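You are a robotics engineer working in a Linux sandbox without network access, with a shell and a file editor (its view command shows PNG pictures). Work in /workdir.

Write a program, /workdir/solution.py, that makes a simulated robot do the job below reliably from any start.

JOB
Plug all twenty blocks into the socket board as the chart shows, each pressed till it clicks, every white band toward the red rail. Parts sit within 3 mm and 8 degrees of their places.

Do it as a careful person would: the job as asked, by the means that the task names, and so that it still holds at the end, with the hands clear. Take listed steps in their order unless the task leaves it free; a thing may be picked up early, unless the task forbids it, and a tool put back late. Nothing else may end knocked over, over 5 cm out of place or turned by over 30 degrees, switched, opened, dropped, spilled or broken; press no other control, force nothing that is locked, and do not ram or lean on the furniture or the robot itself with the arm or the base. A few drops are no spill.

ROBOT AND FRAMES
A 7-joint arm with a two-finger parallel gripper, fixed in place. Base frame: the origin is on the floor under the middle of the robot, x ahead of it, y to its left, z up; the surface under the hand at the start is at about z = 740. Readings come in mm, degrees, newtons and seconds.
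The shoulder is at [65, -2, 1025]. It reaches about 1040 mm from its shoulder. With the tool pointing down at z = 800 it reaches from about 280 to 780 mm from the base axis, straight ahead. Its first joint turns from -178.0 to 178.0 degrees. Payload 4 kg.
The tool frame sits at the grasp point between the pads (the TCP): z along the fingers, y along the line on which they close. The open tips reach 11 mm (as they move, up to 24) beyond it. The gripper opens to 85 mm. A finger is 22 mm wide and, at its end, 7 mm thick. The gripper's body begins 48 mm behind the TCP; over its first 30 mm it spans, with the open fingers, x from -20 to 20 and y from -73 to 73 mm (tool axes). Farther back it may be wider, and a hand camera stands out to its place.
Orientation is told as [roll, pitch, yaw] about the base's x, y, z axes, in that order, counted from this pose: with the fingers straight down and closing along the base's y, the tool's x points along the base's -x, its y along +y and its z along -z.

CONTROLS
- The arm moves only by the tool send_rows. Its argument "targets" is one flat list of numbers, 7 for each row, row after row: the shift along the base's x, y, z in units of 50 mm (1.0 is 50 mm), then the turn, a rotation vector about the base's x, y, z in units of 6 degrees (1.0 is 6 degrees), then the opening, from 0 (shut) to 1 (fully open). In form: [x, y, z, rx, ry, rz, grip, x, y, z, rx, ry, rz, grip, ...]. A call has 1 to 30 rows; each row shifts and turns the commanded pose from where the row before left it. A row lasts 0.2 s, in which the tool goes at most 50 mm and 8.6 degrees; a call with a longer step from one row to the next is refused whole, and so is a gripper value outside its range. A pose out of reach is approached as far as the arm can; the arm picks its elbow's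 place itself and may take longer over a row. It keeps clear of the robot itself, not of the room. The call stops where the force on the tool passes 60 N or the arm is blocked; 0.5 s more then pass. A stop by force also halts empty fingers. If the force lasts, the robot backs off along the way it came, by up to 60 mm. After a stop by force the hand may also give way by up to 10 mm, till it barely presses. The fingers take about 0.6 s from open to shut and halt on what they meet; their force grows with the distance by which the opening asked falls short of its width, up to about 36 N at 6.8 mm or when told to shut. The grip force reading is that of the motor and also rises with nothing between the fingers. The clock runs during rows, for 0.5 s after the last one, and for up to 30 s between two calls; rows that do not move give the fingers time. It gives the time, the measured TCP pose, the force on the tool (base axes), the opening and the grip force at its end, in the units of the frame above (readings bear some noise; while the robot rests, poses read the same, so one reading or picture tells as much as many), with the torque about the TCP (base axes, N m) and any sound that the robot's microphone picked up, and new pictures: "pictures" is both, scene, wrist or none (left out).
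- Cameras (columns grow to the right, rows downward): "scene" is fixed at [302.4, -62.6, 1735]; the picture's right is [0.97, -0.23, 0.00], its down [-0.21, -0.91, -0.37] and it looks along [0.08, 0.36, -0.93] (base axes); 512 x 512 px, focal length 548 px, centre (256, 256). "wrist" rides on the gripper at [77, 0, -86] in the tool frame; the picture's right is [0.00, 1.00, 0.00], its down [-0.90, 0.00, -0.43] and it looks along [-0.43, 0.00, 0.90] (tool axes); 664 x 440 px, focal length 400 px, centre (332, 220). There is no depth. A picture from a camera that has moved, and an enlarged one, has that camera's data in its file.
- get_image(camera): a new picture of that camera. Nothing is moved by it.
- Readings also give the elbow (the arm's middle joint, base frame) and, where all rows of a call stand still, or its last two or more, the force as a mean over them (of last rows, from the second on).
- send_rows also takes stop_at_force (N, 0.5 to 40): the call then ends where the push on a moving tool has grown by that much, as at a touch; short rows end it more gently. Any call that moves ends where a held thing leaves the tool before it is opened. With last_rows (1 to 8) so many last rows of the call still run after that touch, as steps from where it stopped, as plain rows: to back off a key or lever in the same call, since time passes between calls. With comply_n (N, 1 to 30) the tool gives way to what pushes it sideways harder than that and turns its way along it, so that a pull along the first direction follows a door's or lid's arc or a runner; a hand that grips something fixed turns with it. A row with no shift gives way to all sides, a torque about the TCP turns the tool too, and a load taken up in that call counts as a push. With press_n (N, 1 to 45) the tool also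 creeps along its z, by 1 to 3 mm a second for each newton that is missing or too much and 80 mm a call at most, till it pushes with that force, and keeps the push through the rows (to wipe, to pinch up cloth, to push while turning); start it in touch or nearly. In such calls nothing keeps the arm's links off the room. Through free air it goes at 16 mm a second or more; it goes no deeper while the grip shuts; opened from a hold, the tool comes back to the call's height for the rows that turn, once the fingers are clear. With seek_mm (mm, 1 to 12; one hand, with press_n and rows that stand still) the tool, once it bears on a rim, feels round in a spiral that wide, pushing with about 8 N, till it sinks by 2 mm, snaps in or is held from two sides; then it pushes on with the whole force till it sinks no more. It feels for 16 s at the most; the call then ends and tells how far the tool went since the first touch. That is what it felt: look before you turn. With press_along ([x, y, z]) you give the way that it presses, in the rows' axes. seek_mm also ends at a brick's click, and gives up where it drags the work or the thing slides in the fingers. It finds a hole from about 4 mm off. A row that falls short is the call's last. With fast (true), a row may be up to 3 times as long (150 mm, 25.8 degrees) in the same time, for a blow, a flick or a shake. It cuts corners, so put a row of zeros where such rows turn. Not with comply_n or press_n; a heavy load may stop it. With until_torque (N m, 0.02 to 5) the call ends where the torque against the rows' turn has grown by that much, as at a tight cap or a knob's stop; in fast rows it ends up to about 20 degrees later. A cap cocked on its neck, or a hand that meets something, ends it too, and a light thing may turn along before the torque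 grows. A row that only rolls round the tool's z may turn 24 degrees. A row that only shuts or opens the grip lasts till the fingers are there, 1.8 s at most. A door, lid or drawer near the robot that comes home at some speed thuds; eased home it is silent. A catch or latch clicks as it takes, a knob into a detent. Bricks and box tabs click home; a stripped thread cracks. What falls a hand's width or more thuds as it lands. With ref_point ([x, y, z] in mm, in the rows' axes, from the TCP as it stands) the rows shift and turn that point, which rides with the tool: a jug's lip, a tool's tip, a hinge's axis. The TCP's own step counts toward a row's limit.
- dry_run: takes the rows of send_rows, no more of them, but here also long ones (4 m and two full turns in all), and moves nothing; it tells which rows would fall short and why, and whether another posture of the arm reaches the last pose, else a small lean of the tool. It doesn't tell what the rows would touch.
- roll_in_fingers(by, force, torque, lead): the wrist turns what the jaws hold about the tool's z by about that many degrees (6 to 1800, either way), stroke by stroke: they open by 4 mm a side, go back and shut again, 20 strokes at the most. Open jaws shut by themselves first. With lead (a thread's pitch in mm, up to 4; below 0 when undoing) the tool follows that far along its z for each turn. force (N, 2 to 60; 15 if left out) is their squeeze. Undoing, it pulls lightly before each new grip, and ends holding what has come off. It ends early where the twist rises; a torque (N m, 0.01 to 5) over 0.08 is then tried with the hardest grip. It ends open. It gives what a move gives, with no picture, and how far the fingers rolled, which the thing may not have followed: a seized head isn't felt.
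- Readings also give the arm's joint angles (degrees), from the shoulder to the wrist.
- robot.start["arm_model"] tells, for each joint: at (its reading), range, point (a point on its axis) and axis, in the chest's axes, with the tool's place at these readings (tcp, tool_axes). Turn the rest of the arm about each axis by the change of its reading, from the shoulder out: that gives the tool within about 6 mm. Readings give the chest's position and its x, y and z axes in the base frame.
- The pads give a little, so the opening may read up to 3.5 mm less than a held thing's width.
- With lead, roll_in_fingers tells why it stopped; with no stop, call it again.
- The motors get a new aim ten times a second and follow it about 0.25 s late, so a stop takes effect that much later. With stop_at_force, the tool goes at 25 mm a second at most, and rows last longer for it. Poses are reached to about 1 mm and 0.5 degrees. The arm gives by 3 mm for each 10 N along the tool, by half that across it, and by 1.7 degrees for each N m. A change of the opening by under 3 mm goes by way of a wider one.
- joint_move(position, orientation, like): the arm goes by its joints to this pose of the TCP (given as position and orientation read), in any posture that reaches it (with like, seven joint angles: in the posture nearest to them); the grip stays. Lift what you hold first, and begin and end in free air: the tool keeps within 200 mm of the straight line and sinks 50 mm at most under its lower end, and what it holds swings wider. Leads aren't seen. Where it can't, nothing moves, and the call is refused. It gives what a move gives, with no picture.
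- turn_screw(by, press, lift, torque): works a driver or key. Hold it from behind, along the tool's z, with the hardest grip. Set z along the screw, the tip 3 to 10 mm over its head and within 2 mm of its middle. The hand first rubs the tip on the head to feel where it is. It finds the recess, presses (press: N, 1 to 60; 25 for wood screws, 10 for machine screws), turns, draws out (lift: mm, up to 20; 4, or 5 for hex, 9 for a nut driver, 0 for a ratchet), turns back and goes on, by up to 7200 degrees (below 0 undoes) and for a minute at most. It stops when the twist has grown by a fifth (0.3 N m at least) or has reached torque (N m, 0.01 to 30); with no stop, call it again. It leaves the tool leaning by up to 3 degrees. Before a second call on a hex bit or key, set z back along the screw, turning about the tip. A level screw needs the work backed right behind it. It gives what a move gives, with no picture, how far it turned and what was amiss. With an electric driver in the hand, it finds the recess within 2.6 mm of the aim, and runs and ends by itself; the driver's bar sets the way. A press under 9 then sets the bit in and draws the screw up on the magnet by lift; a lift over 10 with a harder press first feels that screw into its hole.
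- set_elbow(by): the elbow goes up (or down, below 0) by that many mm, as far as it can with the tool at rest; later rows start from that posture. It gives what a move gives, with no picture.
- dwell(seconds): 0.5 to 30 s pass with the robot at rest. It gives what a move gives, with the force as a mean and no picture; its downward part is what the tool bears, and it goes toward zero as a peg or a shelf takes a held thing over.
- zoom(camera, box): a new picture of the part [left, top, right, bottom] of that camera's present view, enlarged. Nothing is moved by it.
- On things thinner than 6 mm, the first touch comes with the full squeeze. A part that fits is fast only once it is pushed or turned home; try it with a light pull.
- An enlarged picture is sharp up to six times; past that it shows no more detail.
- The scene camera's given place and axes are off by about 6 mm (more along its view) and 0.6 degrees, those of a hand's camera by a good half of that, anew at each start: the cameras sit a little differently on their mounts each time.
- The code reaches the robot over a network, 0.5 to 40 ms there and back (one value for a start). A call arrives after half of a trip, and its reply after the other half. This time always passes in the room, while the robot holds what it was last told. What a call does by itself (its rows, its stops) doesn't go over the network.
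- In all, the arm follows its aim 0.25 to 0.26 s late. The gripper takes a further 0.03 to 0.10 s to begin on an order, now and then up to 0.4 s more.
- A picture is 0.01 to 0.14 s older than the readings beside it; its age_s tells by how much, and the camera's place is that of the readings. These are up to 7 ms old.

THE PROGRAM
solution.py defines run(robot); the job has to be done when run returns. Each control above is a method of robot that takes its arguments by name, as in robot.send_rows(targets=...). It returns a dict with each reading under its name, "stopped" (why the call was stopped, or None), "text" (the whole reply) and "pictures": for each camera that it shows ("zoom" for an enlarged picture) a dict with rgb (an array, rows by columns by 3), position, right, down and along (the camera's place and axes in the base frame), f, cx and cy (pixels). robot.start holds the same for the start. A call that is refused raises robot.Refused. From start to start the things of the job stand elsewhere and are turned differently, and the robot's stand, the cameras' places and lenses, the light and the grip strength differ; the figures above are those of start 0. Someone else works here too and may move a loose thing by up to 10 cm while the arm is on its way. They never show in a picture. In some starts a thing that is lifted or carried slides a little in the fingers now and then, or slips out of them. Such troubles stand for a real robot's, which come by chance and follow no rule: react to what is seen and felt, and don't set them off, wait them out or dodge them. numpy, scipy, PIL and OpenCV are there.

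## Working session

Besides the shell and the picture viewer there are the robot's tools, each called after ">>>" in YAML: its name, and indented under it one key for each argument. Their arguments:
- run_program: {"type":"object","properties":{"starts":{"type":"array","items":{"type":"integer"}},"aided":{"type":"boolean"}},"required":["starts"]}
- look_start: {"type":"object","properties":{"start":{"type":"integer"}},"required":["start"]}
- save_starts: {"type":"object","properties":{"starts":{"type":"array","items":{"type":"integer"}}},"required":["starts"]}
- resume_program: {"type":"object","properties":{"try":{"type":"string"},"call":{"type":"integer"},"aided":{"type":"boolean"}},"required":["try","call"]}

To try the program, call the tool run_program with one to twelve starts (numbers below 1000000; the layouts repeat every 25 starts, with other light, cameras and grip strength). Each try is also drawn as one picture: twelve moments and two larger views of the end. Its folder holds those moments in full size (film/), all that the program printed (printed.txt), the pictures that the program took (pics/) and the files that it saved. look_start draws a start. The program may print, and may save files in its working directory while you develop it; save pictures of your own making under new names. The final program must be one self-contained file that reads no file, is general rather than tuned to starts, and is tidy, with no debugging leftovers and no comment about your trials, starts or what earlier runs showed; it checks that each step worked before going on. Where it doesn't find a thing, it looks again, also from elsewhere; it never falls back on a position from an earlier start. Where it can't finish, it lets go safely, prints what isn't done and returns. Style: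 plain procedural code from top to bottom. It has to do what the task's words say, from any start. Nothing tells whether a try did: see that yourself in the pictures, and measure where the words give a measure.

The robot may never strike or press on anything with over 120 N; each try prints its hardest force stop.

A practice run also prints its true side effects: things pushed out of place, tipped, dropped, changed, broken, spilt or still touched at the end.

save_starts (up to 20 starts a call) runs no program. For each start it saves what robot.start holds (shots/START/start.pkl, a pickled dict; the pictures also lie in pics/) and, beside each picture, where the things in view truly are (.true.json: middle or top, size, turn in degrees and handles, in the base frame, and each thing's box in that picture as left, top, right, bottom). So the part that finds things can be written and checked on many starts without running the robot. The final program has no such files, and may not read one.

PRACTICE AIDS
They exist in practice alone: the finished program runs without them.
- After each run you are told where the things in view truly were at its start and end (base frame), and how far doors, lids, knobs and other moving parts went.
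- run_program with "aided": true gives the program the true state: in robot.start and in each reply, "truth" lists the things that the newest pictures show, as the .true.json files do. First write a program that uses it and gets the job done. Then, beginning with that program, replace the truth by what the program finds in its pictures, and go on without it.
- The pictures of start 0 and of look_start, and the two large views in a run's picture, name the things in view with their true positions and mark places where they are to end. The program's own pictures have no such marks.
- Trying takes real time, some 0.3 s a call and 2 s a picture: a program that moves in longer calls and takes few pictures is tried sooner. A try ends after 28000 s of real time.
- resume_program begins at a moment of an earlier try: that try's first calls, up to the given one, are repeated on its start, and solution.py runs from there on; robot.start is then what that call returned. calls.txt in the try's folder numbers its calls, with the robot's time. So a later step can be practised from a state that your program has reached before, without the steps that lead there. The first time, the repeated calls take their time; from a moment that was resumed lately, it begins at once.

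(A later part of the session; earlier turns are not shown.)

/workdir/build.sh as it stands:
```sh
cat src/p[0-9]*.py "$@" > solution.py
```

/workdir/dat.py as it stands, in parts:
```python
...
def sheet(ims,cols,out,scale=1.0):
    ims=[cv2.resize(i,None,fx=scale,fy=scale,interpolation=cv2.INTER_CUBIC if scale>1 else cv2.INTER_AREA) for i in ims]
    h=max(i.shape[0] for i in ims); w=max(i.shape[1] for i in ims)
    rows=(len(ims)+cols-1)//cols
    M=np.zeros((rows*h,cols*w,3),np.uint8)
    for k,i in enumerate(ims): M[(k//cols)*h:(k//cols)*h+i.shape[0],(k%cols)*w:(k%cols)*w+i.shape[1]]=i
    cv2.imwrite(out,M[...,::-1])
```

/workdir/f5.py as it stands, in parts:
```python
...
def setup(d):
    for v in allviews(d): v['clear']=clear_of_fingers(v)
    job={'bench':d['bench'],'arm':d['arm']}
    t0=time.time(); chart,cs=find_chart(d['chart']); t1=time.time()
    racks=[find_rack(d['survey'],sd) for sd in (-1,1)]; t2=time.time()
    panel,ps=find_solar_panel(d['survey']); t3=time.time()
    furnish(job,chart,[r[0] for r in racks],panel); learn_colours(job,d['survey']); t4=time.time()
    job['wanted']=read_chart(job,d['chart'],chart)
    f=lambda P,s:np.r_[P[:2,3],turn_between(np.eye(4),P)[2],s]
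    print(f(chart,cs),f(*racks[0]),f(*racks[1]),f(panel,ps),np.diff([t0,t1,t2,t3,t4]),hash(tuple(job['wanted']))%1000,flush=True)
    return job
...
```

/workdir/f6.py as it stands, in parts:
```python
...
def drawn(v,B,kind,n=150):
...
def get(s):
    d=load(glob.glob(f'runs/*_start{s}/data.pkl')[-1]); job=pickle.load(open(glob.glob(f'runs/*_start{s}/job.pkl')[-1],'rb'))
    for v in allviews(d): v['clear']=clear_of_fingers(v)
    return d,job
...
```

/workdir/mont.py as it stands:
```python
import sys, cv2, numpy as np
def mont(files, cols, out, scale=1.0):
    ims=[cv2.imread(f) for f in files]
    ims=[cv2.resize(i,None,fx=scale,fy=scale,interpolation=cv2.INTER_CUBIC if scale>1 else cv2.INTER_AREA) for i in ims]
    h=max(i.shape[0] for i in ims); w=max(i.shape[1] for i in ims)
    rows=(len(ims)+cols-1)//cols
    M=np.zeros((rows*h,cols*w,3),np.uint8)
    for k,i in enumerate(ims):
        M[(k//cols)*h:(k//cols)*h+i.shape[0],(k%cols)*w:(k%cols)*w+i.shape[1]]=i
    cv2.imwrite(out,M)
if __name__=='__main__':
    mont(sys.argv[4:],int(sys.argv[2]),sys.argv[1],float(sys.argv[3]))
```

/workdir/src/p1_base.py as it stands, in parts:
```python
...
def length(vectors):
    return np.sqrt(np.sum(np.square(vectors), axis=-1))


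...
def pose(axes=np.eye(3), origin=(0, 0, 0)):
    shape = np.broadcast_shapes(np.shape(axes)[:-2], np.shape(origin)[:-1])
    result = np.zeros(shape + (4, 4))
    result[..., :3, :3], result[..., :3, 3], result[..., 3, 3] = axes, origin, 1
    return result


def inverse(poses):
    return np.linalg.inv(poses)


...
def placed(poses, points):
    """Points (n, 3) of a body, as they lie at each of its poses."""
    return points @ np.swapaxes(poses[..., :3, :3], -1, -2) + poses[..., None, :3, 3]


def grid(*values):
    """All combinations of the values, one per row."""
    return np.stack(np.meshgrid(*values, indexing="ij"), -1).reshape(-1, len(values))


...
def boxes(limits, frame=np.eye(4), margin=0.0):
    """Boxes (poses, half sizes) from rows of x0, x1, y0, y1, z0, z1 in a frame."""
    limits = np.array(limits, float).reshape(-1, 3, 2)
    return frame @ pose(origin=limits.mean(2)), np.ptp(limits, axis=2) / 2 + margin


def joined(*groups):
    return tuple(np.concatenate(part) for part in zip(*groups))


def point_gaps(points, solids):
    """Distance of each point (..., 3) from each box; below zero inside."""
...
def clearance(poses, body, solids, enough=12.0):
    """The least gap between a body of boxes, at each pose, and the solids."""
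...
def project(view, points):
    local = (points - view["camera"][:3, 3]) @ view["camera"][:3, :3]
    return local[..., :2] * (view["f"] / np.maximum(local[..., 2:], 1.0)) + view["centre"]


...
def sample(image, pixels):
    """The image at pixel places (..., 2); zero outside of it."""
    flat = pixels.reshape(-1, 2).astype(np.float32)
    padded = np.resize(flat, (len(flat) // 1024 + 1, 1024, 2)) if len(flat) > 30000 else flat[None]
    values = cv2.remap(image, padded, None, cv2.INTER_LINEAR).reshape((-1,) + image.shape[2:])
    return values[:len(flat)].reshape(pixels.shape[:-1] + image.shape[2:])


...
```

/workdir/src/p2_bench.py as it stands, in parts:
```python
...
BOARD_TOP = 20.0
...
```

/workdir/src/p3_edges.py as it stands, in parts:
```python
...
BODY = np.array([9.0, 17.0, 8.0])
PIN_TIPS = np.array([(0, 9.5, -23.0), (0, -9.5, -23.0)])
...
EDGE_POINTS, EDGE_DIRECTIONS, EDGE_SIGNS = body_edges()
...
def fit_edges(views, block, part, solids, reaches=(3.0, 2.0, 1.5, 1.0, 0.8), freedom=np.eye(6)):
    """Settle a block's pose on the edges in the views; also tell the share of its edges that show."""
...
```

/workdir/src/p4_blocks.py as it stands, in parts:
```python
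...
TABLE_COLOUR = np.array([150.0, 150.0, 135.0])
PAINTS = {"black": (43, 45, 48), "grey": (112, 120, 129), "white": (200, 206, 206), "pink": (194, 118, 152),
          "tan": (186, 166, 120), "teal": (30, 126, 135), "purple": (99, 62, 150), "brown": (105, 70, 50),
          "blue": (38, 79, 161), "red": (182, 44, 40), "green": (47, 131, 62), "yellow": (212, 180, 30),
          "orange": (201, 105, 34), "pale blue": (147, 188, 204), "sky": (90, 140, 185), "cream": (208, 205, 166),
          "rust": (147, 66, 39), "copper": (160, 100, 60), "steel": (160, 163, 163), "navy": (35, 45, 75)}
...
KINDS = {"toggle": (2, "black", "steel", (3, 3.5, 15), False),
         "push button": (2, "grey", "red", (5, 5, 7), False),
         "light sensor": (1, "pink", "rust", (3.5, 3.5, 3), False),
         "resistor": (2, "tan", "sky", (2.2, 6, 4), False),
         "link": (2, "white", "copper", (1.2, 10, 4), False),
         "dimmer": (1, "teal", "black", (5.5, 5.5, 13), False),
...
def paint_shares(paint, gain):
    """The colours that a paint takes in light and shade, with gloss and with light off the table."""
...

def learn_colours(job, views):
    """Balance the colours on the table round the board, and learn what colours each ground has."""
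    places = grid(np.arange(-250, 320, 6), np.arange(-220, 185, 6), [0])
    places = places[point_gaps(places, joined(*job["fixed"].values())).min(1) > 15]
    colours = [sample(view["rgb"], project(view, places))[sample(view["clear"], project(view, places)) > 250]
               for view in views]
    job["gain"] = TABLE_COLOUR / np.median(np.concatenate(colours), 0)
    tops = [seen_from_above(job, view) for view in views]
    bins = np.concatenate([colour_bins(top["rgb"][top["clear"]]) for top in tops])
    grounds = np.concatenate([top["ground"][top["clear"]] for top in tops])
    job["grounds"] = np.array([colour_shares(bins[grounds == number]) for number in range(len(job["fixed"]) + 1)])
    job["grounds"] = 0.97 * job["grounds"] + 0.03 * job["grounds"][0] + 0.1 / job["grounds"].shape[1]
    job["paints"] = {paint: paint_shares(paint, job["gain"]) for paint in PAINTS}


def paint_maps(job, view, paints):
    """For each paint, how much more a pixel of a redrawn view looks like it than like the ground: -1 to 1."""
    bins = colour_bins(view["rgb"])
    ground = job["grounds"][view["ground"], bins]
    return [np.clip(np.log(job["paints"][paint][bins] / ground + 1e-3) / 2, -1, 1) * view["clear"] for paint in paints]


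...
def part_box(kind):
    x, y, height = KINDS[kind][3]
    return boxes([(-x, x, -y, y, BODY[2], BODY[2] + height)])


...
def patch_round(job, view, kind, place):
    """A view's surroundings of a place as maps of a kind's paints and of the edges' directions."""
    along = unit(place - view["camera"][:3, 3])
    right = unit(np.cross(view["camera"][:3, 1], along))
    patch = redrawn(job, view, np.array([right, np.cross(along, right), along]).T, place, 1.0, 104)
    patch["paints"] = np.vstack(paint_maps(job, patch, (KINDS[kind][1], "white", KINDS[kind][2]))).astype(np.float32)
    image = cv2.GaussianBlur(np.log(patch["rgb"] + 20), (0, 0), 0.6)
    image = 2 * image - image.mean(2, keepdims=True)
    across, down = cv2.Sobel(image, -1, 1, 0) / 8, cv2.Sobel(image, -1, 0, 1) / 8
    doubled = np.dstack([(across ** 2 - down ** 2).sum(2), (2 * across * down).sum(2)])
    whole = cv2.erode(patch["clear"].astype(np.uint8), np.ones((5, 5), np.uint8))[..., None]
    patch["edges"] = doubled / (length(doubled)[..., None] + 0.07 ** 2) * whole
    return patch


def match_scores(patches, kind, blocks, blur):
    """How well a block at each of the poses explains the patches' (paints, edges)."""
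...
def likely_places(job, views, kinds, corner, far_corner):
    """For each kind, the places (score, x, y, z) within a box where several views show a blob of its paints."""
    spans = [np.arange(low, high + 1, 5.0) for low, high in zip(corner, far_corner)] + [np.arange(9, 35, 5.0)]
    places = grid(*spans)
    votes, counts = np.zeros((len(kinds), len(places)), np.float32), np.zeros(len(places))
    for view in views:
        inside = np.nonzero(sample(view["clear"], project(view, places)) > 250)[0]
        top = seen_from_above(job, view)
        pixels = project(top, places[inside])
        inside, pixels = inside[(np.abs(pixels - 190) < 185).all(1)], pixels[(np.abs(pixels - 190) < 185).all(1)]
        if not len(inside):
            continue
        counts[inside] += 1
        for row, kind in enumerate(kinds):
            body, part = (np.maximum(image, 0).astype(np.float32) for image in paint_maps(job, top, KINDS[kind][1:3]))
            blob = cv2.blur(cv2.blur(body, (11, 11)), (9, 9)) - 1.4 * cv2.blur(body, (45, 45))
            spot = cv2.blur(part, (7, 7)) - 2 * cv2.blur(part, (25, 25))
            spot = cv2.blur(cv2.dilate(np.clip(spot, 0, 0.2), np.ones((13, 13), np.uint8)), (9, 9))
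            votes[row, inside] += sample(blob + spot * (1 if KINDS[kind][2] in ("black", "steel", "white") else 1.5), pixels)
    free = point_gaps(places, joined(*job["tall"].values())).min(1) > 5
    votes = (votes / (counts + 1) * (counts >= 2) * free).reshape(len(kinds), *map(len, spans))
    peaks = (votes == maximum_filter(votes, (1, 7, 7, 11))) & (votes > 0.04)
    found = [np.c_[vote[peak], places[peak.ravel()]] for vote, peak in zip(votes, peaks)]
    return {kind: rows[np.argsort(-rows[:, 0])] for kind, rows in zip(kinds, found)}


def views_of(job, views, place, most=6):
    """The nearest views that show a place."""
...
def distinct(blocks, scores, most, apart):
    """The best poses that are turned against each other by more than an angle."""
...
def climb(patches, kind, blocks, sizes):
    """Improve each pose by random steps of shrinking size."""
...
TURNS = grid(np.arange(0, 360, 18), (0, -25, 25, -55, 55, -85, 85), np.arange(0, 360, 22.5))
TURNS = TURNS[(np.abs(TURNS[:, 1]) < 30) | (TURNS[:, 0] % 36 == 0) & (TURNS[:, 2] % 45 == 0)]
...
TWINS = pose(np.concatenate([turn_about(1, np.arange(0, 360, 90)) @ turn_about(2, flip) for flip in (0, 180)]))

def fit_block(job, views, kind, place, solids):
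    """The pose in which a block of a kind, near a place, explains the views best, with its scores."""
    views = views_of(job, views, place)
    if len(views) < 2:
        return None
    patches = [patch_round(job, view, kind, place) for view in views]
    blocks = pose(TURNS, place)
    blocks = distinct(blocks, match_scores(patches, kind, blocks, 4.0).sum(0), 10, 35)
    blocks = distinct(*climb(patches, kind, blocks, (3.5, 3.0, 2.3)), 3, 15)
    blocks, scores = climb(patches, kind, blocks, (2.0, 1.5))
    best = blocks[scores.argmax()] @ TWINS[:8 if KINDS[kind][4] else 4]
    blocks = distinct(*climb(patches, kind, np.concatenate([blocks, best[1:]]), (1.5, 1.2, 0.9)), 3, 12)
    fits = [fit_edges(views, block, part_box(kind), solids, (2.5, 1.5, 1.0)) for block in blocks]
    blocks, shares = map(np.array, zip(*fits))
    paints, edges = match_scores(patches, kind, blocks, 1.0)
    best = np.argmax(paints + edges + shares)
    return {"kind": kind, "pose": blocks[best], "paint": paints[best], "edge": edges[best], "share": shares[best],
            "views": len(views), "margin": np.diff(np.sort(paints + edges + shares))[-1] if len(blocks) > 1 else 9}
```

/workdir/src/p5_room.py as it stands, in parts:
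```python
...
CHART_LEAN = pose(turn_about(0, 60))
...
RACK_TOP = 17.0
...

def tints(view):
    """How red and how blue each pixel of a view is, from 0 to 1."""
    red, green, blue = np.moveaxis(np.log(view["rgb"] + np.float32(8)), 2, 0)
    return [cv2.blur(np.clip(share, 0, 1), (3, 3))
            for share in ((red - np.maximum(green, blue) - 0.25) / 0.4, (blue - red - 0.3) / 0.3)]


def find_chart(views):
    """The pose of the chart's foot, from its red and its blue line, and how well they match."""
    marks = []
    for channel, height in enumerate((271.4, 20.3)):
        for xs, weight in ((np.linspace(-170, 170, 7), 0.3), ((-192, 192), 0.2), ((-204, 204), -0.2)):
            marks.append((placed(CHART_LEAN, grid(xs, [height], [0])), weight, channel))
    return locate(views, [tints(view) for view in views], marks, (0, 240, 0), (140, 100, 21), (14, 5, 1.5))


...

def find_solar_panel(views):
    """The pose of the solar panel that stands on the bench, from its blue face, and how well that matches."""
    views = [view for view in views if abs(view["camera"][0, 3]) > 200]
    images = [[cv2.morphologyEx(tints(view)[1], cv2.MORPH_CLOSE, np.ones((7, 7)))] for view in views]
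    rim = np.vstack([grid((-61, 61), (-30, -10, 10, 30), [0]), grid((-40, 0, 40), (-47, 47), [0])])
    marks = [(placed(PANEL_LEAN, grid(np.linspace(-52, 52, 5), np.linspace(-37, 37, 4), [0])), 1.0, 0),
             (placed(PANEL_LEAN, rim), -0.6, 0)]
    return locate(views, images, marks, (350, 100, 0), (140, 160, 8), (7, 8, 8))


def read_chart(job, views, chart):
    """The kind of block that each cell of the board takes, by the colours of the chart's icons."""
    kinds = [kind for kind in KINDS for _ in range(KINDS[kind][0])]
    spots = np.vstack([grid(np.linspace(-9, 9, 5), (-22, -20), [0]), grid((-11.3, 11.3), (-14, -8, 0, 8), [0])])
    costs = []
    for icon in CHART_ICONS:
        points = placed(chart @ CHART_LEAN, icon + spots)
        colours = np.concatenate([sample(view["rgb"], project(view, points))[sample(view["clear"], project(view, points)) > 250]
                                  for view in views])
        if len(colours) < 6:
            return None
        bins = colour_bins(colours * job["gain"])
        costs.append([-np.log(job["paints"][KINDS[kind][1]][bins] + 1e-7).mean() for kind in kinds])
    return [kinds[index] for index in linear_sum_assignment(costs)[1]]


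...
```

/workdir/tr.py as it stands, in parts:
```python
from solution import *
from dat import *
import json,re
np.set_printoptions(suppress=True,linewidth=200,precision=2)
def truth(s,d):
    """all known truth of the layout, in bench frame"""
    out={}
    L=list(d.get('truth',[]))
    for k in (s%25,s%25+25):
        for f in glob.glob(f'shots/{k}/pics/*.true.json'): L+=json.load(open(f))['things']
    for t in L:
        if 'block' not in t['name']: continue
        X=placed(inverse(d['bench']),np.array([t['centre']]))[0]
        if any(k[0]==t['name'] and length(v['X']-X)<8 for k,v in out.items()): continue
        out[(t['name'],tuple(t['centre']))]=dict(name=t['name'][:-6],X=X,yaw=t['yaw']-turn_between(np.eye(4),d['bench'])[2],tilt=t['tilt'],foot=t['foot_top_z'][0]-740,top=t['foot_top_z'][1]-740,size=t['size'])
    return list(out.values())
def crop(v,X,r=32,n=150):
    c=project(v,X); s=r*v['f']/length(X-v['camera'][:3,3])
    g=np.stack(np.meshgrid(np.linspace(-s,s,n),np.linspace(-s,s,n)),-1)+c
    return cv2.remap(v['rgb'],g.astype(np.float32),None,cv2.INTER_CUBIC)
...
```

View /workdir/v/m.png

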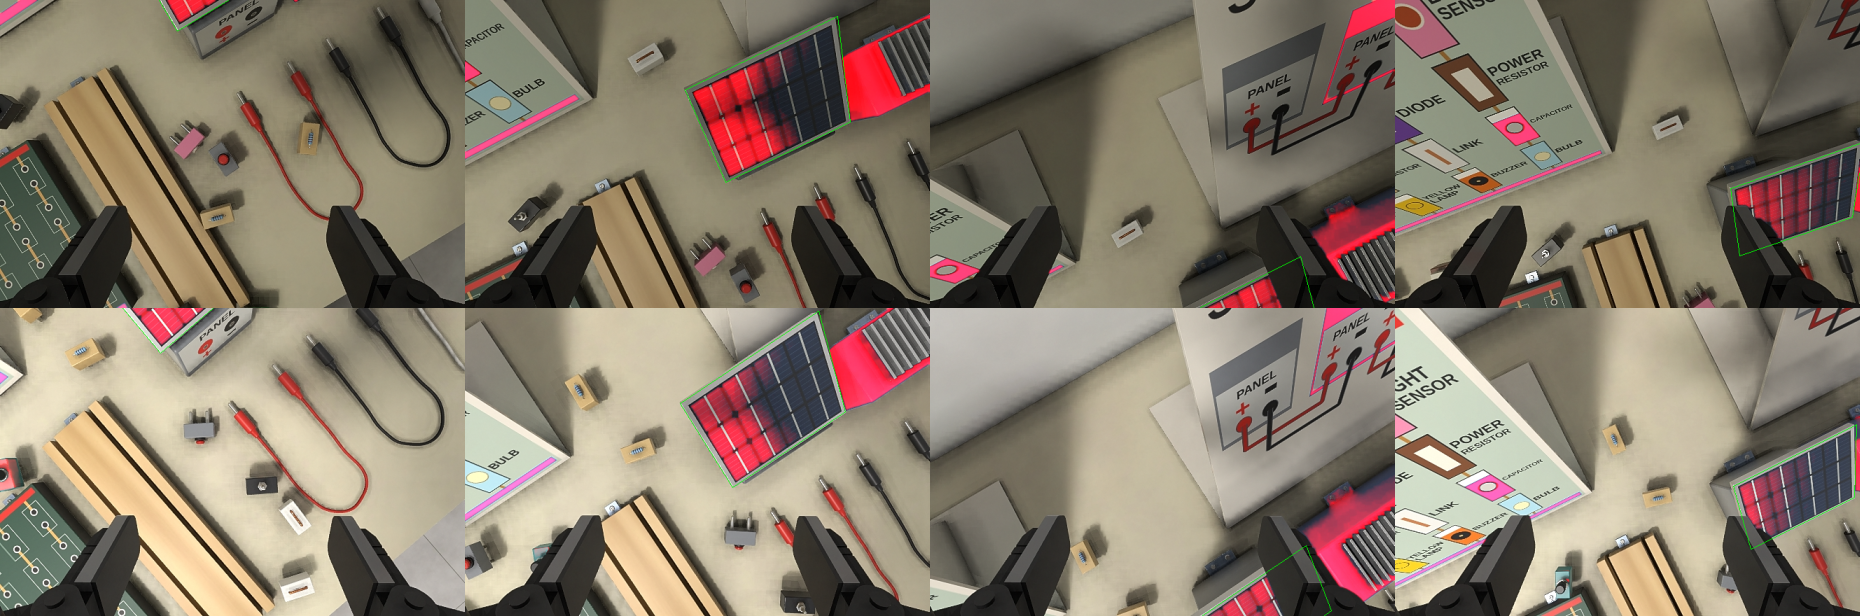

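```bash
cd /workdir; python3 - <<'E'
s=open('src/p5_room.py').read()
s=s.replace('''def tints(view):
    """How red and how blue each pixel of a view is, from 0 to 1."""
    red, green, blue = np.moveaxis(np.log(view["rgb"] + np.float32(8)), 2, 0)
    return [cv2.blur(np.clip(share, 0, 1), (3, 3))
            for share in ((red - np.maximum(green, blue) - 0.25) / 0.4, (blue - red - 0.3) / 0.3)]
''','''def tints(job, view):
    """How red and how blue each pixel of a view is, from 0 to 1."""
    red, green, blue = np.moveaxis(np.log(view["rgb"] * job["gain"] + 8, dtype=np.float32), 2, 0)
    return [cv2.blur(np.clip(share, 0, 1), (3, 3))
            for share in ((red - np.maximum(green, blue) - 0.25) / 0.4, (blue - red - 0.15) / 0.15)]
''').replace("def find_chart(views)","def find_chart(job, views)").replace("def find_solar_panel(views)","def find_solar_panel(job, views)").replace("tints(view)","tints(job, view)")
open('src/p5_room.py','w').write(s)
s=open('src/p4_blocks.py').read()
old=s[s.index('def learn_colours'):s.index('    tops = [seen')]
new='''def colours_at(views, points):
    """The colours that the views show at the points, all in one list."""
    pixels = [project(view, points) for view in views]
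    return np.concatenate([sample(view["rgb"], at)[sample(view["clear"], at) > 250] for view, at in zip(views, pixels)])


def balance_colours(job, views):
    """Find the gains that give the table before and behind the board its known colour."""
    places = grid(np.arange(-120, 121, 5), np.r_[np.arange(-220, -125, 5), np.arange(125, 175, 5)], [0])
    job["gain"] = TABLE_COLOUR / np.median(colours_at(views, places), 0)
    job["paints"] = {paint: paint_shares(paint, job["gain"]) for paint in PAINTS}


def learn_grounds(job, views):
    """Learn what colours the table and each fixed thing have in this light."""
'''
s=s.replace(old,new).replace('''.shape[1]
    job["paints"] = {paint: paint_shares(paint, job["gain"]) for paint in PAINTS}
''','''.shape[1]
''')
s=s.replace("spot = cv2.blur(cv2.dilate(np.clip(spot, 0, 0.2), np.ones((13, 13), np.uint8)), (9, 9))","spot = cv2.blur(cv2.dilate(np.clip(spot, 0, 0.15), np.ones((17, 17), np.uint8)), (13, 13))")
s=s.replace("blob = cv2.blur(cv2.blur(body, (11, 11)), (9, 9)) - 1.4 * cv2.blur(body, (45, 45))","blob = 1.2 * cv2.blur(cv2.blur(body, (15, 15)), (11, 11)) - 1.7 * cv2.blur(body, (45, 45))")
open('src/p4_blocks.py','w').write(s)
s=open('src/p5_room.py').read()
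old=s[s.index('        points = placed(chart @ CHART_LEAN, icon'):s.index('        if len(colours) < 6')]
s=s.replace(old,'        colours = colours_at(views, placed(chart @ CHART_LEAN, icon + spots))\n')
open('src/p5_room.py','w').write(s)
s=open('f5.py').read()
s=s.replace("t0=time.time(); chart,cs=find_chart(d","balance_colours(job,d['survey'][:5]+d['chart']); t0=time.time(); chart,cs=find_chart(job,d").replace("find_solar_panel(d","find_solar_panel(job,d").replace("learn_colours","learn_grounds").replace(",np.diff([t0,t1,t2,t3,t4])",",job['gain']")
open('f5.py','w').write(s)
E
sh build.sh; python3 f5.py | head -12 | sed 's/  */ /g'
cat > f7.py <<'E'
from f6 import *
ims=[]
for s in map(int,sys.argv[1:]):
    d,job=get(s); T=truth(s,d); vs=d['survey']+d['chart']+[v for t,w in d['close'] for v in w if t['centre'] and placed(inverse(d['bench']),np.array([t['centre']]))[0,1]<-170]
    L=likely_places(job,vs,list(KINDS),(-340,-250),(460,310)); solids=joined(*job['fixed'].values()); t0=time.time(); n=0
    for k in KINDS:
        o=[]
        for p in L[k][:KINDS[k][0]+(3 if k=='link' else 1)]:
            f=fit_block(job,vs,k,p[1:],solids); n+=1
            if f is None: o.append('-'); continue
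            B=f['pose']; tt=[t for t in T if t['name']==k and length(t['X'][:2]-B[:2,3])<15]
            tilt=np.degrees(np.arccos(B[2,2])); yaw=np.degrees(np.arctan2(B[1,0],B[0,0]))
            o.append(f"p{f['paint']:.2f} e{f['edge']:.2f} s{f['share']:.2f} t{tilt:.0f}"+(f"/{tt[0]['tilt']}*" if tt else ''))
        print(s,k.ljust(14),' | '.join(o))
    print((time.time()-t0)/n)
E
python3 f7.py 100 107
```

```text
[ 20.51 225.3 4.37 1. ] [-178.17 -20.17 0.06 0.89] [177.88 -21. 0.1 0.87] [363.15 134.83 1.07 0.92] [0.88 0.85 0.85] 547
[ 67.35 203.22 -7.53 1. ] [-178.32 -19.71 -0.09 0.89] [177.73 -21.21 0.07 0.82] [362.8 134.17 1.17 0.97] [0.99 1.04 1.04] 547
[-18.09 220. -9.52 1. ] [-178.18 -19.65 0.03 0.82] [177.85 -20.88 0.14 0.86] [363.03 134.17 1.06 0.91] [1.08 1.08 1.04] 547
[ 3.44 225.24 2.15 1. ] [-178.1 -19.5 0.07 0.78] [177.5 -21.79 -0.24 0.83] [362.77 134.4 1. 0.95] [0.95 1. 1.1 ] 547
[ 16.92 202.98 -6.21 1. ] [-178.42 -18.33 -0.07 0.82] [177.92 -20.35 0.18 0.86] [362.49 135.03 1.3 0.95] [0.84 0.82 0.81] 547
[ 69.14 194. 1.83 1. ] [-178.5 -18.4 -0.03 0.83] [177.98 -20.29 0.11 0.87] [363.02 134.5 1.25 0.93] [0.84 0.89 0.93] 547
[ 29.97 175.93 -0.73 1. ] [-178.41 -17.47 0.02 0.77] [177.97 -20.44 -0.05 0.83] [362.91 134.62 1.12 0.95] [0.93 0.97 1.06] 547
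[ 88. 207.81 6.89 1. ] [-178.46 -19.64 -0.08 0.87] [177.81 -21. 0.03 0.88] [363.16 134.79 0.79 0.93] [1.03 1.06 1.12] 547
[ 33. 189.47 -0.03 1. ] [-178.19 -19.69 -0.17 0.78] [177.87 -21.27 -0.05 0.84] [362.54 132.67 0.33 0.92] [1. 0.99 0.92] 547
[ 26.31 190.89 -2.31 1. ] [-178.29 -17.4 -0.05 0.8 ] [177.93 -21. 0.11 0.87] [363.17 135.03 0.9 0.97] [0.94 0.96 1.02] 547
[-26.39 221.96 -1.47 1. ] [-178.38 -19.38 -0.11 0.82] [177.84 -22.88 0.19 0.85] [363. 134.38 1.1 0.98] [0.91 0.94 0.9 ] 547
[-38.34 214.8 -0.24 1. ] [-178.29 -19.44 -0.18 0.88] [177.88 -20.14 0.08 0.85] [363.13 134.44 1.44 0.92] [0.71 0.75 0.78] 547
100 toggle         p0.62 e0.63 s0.61 t1/0* | p0.37 e0.63 s0.61 t3/0* | p0.22 e0.33 s0.30 t137
100 push button    p0.56 e0.59 s0.69 t1/0* | p0.68 e0.51 s0.57 t1/0* | p-0.37 e0.42 s0.36 t113
100 light sensor   p0.89 e0.72 s0.65 t2 | p-0.56 e0.36 s0.28 t78
100 resistor       p0.75 e0.65 s0.65 t2/0* | p0.69 e0.69 s0.66 t1/0* | p-0.78 e0.66 s0.66 t178
100 link           p-0.42 e0.58 s0.54 t178 | p0.30 e0.47 s0.73 t179/0* | p0.39 e0.60 s0.69 t178/0* | p-0.13 e0.29 s0.27 t99 | p-0.34 e0.49 s0.33 t40
100 dimmer         p0.63 e0.72 s0.63 t1/0* | p1.09 e0.29 s0.22 t122
100 diode          p0.62 e0.88 s0.70 t2/0* | p0.65 e0.70 s0.68 t179/0* | p-0.18 e0.19 s0.14 t110
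100 power resistor p0.87 e0.88 s0.72 t88/90* | p0.77 e0.56 s0.57 t3 | p-0.31 e0.68 s0.71 t179
100 capacitor      p0.44 e0.62 s0.58 t0 | p-0.44 e0.24 s0.25 t142
100 red lamp       p0.77 e0.83 s0.64 t90/90* | p0.08 e0.40 s0.32 t130
100 green lamp     p0.82 e0.61 s0.62 t1/0* | -
100 yellow lamp    p0.89 e0.76 s0.75 t1/0* | -
100 buzzer         p0.48 e0.64 s0.74 t1/0* | -
100 bulb           p0.72 e0.62 s0.68 t2 | -
0.5624787343872918
107 toggle         p0.66 e0.66 s0.68 t52/55* | p0.27 e0.32 s0.29 t100 | p-0.08 e0.16 s0.23 t144
107 push button    p0.72 e0.59 s0.62 t1/0* | p0.54 e0.56 s0.71 t2/0* | p-0.41 e0.40 s0.32 t116
107 light sensor   p0.61 e0.87 s0.66 t91/90* | p-0.61 e0.37 s0.35 t88
107 resistor       p0.77 e0.72 s0.73 t1/0* | p0.74 e0.68 s0.74 t1/0* | p-0.55 e0.29 s0.29 t85
107 link           p-0.35 e0.63 s0.70 t179 | p0.24 e0.70 s0.74 t1/0* | p-0.11 e0.35 s0.35 t88 | p-0.26 e0.39 s0.21 t88 | p0.14 e0.76 s0.73 t89/90*
107 dimmer         p0.68 e0.85 s0.74 t0/0* | p0.71 e0.44 s0.42 t177
107 diode          p0.58 e0.72 s0.69 t172/8* | p0.55 e0.63 s0.77 t1/0* | p-0.06 e0.13 s0.07 t108
107 power resistor p0.99 e0.86 s0.63 t91/90* | p0.80 e0.58 s0.70 t0/0* | p-0.44 e0.79 s0.75 t178
107 capacitor      p0.47 e0.54 s0.71 t1/0* | p-0.41 e0.26 s0.41 t156
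107 red lamp       p0.97 e0.69 s0.75 t51/53* | -
107 green lamp     p0.78 e0.78 s0.67 t89/90* | -
107 yellow lamp    p0.43 e0.83 s0.75 t89/90* | -
107 buzzer         p0.52 e0.71 s0.77 t2/0* | -
107 bulb           p0.96 e0.64 s0.81 t54 | -
0.32448507017559475Exception ignored on flushing sys.stdout:
BrokenPipeError: [Errno 32] Broken pipe
```

```bash
cd /workdir; python3 - <<'E'
s=open('src/p4_blocks.py').read()
s=s.replace('''    patch["paints"] = np.vstack(paint_maps(job, patch, (KINDS[kind][1], "white", KINDS[kind][2]))).astype(np.float32)
''','''    body, band, part = np.float32(paint_maps(job, patch, (KINDS[kind][1], "white", KINDS[kind][2])))
    patch["paints"] = np.vstack([body, band, cv2.dilate(np.maximum(part, -0.5), np.ones((3, 3), np.uint8))])
''')
old=s[s.index('def fit_block'):]
new='''def block_boxes(kind, block=np.eye(4), margin=0.0):
    """A block's body, pins and part as boxes."""
    x, y, height = KINDS[kind][3]
    return boxes([np.c_[-BODY, BODY].ravel(), (-2, 2, 7.5, 11.5, -23, -8), (-2, 2, -11.5, -7.5, -23, -8),
                  (-x, x, -y, y, BODY[2], BODY[2] + height)], block, margin)


def oddness(job, kind, blocks):
    """A penalty for poses that float, sink into something or stand on their heads."""
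    x, y, height = KINDS[kind][3]
    points = placed(blocks, np.vstack([EDGE_POINTS, grid([0], PIN_TIPS[:, 1], (-14, -18, -23)),
                                       grid((-0.7 * x, 0.7 * x), (-y, y), [BODY[2] + height])]))
    gaps = np.minimum(point_gaps(points, job["supports"]).min(2), points[..., 2]).min(1)
    return np.minimum(0.06 * np.maximum(np.abs(gaps) - 1.5, 0), 0.4) + 0.15 * (blocks[:, 2, 2] < -0.7)


def fit_block(job, views, kind, place, solids):
    """The block of a kind, near a place, that explains the views best, with its scores."""
    views = views_of(job, views, place)
    if len(views) < 2:
        return None
    patches = [patch_round(job, view, kind, place) for view in views]
    blocks = pose(TURNS, place)
    blocks = distinct(blocks, match_scores(patches, kind, blocks, 4.0).sum(0), 10, 35)
    blocks = distinct(*climb(patches, kind, blocks, (4.0, 3.2, 2.5)), 4, 15)
    blocks, scores = climb(patches, kind, blocks, (2.2, 1.8, 1.4))
    twins = blocks[scores.argmax()] @ TWINS[1:8 if KINDS[kind][4] else 4]
    blocks, scores = climb(patches, kind, np.concatenate([blocks, twins]), (1.5, 1.2, 0.9))
    blocks = distinct(blocks, scores - oddness(job, kind, blocks), 3, 12)
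    fits = [fit_edges(views, block, part_box(kind), solids, (2.5, 1.5, 1.0)) for block in blocks]
    blocks, shares = map(np.array, zip(*fits))
    paints, edges = match_scores(patches, kind, blocks, 1.0)
    scores = paints + edges + shares - oddness(job, kind, blocks)
    best = scores.argmax()
    return {"kind": kind, "pose": blocks[best], "paint": paints[best], "share": shares[best], "score": scores[best],
            "views": views}


def overlapping(block, others):
    return any(clearance(block["pose"], boxes(np.c_[3 - BODY, BODY - 3].ravel()),
                         (other["pose"][None], BODY[None]))[0] < 0 for other in others)


def find_blocks(job, views, missing, known, corner, far_corner):
    """Blocks of the missing kinds (a list that may repeat them) that the views show within a box."""
    places = likely_places(job, views, sorted(set(missing)), corner, far_corner)
    fits, chosen = [], []
    for rank in range(12):
        for kind, rows in places.items():
            sure = [block for block in chosen if block["score"] > 1.6 and block["paint"] > 0.25]
            if rank >= len(rows) or sum(block["kind"] == kind for block in sure) >= missing.count(kind):
                continue
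            if any(length(block["pose"][:3, 3] - rows[rank, 1:]) < 13 for block in sure + known):
                continue
            solids = joined(job["supports"], *[block_boxes(block["kind"], block["pose"]) for block in sure + known])
            fit = fit_block(job, views, kind, rows[rank, 1:], solids)
            if fit and fit["share"] > 0.42 and fit["paint"] > -0.05 and fit["score"] > 1.1:
                fits.append(fit)
            chosen = []
            for fit in sorted(fits, key=lambda fit: -fit["score"]):
                if (sum(block["kind"] == fit["kind"] for block in chosen) < missing.count(fit["kind"])
                        and not overlapping(fit, chosen + known)):
                    chosen.append(fit)
    return chosen
'''
s=s.replace(old,new)
open('src/p4_blocks.py','w').write(s)
s=open('src/p5_room.py').read()
s+='''    bars = [(x0, x1, -155, 155, -20, RACK_TOP) for x0, x1 in ((-41, -29), (-23, 23), (29, 41))]
    job["supports"] = joined(boxes([(-104.5, 104.5, -111, 111, -20, BOARD_TOP)]), *[boxes(bars, rack) for rack in racks])
'''
open('src/p5_room.py','w').write(s)
E
sh build.sh; python3 f5.py >/dev/null; cat > f8.py <<'E'
from f6 import *
ALL=[k for k in KINDS for _ in range(KINDS[k][0])]
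for s in map(int,sys.argv[1:]):
    d,job=get(s); T=truth(s,d); vs=d['survey']+d['chart']+[v for t,w in d['close'] for v in w if t['centre'] and placed(inverse(d['bench']),np.array([t['centre']]))[0,1]<-170]
    t0=time.time(); F=find_blocks(job,vs,ALL,[],(-340,-250),(460,310)); dt=time.time()-t0
    miss=list(ALL); ims=[]; o=[]
    for f in sorted(F,key=lambda f:list(KINDS).index(f['kind'])):
        k=f['kind']; miss.remove(k); B=f['pose']; tt=[t for t in T if t['name']==k and length(t['X'][:2]-B[:2,3])<15]
        tilt=np.degrees(np.arccos(B[2,2])); yaw=np.degrees(np.arctan2(B[1,0],B[0,0])); bad=''
        if tt:
            m=360 if KINDS[k][4] else 180
            if abs(tilt-tt[0]['tilt'])>5: bad+=f" TILT{tt[0]['tilt']}"
            if tt[0]['tilt']<40 and abs((yaw-tt[0]['yaw']+m/2)%m-m/2)>5: bad+=' YAW'
        if bad or f['score']<1.5: o.append(f"{k} p{f['paint']:.2f} s{f['share']:.2f} S{f['score']:.2f} t{tilt:.0f} v{len(f['views'])} {B[:3,3].round()}{bad}{'' if tt else ' ?'}")
        im=drawn(f['views'][0],B,k,96); cv2.putText(im,f"{tilt:.0f} {f['score']:.1f}",(2,10),0,.35,(255,255,255)); ims.append(im)
    print(s,round(dt),'missing',miss,[(t['X'].round().tolist(),t['tilt']) for t in T if t['name'] in miss],o,flush=True)
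    sheet(ims+[ims[0]*0]*(20-len(ims)),20,f'v/f{s}.png')
    pickle.dump([{k:v for k,v in f.items() if k!='views'} for f in F],open(f'v/found{s}.pkl','wb'))
E
(python3 f8.py 100 101 102 103 104 105 > o1.txt & python3 f8.py 106 107 108 109 110 111 > o2.txt; wait); cat o1.txt o2.txt; python3 mont.py v/m.png 1 1 v/f1??.png
```

```text
100 46 missing [] [] []
101 31 missing ['diode'] [([-60.0, -191.0, 18.0], 0), ([132.0, -57.0, 20.0], 4)] []
102 32 missing [] [] []
103 37 missing ['toggle', 'red lamp'] [([99.0, 148.0, 23.0], 0), ([-64.0, -206.0, 21.0], 0), ([-11.0, -191.0, 23.0], 0)] []
104 32 missing ['toggle', 'power resistor'] [([16.0, -193.0, 23.0], 0), ([-217.0, -212.0, 20.0], 0), ([-97.0, -197.0, 23.0], 0)] ['toggle p0.25 s0.70 S1.40 t13 v2 [  18. -195.   19.] TILT0']
105 32 missing [] [] ['toggle p0.18 s0.57 S1.22 t5 v3 [-239. -202.   20.]']
106 55 missing ['toggle'] [([-19.0, -181.0, 23.0], 0), ([-217.0, -206.0, 23.0], 0)] []
107 32 missing [] [] []
108 36 missing ['diode'] [([-292.0, 61.0, 9.0], 90), ([-105.0, -206.0, 18.0], 0)] ['toggle p0.83 s0.44 S1.15 t104 v2 [414. 202.   5.] ?']
109 35 missing ['toggle'] [([-87.0, 150.0, 23.0], 0), ([-130.0, -211.0, 23.0], 0)] []
110 42 missing [] [] ['toggle p0.30 s0.65 S1.44 t3 v3 [ -63. -181.   23.]', 'capacitor p0.38 s0.57 S1.37 t8 v2 [-114. -202.   24.] ?']
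111 18 missing [] [] []
```

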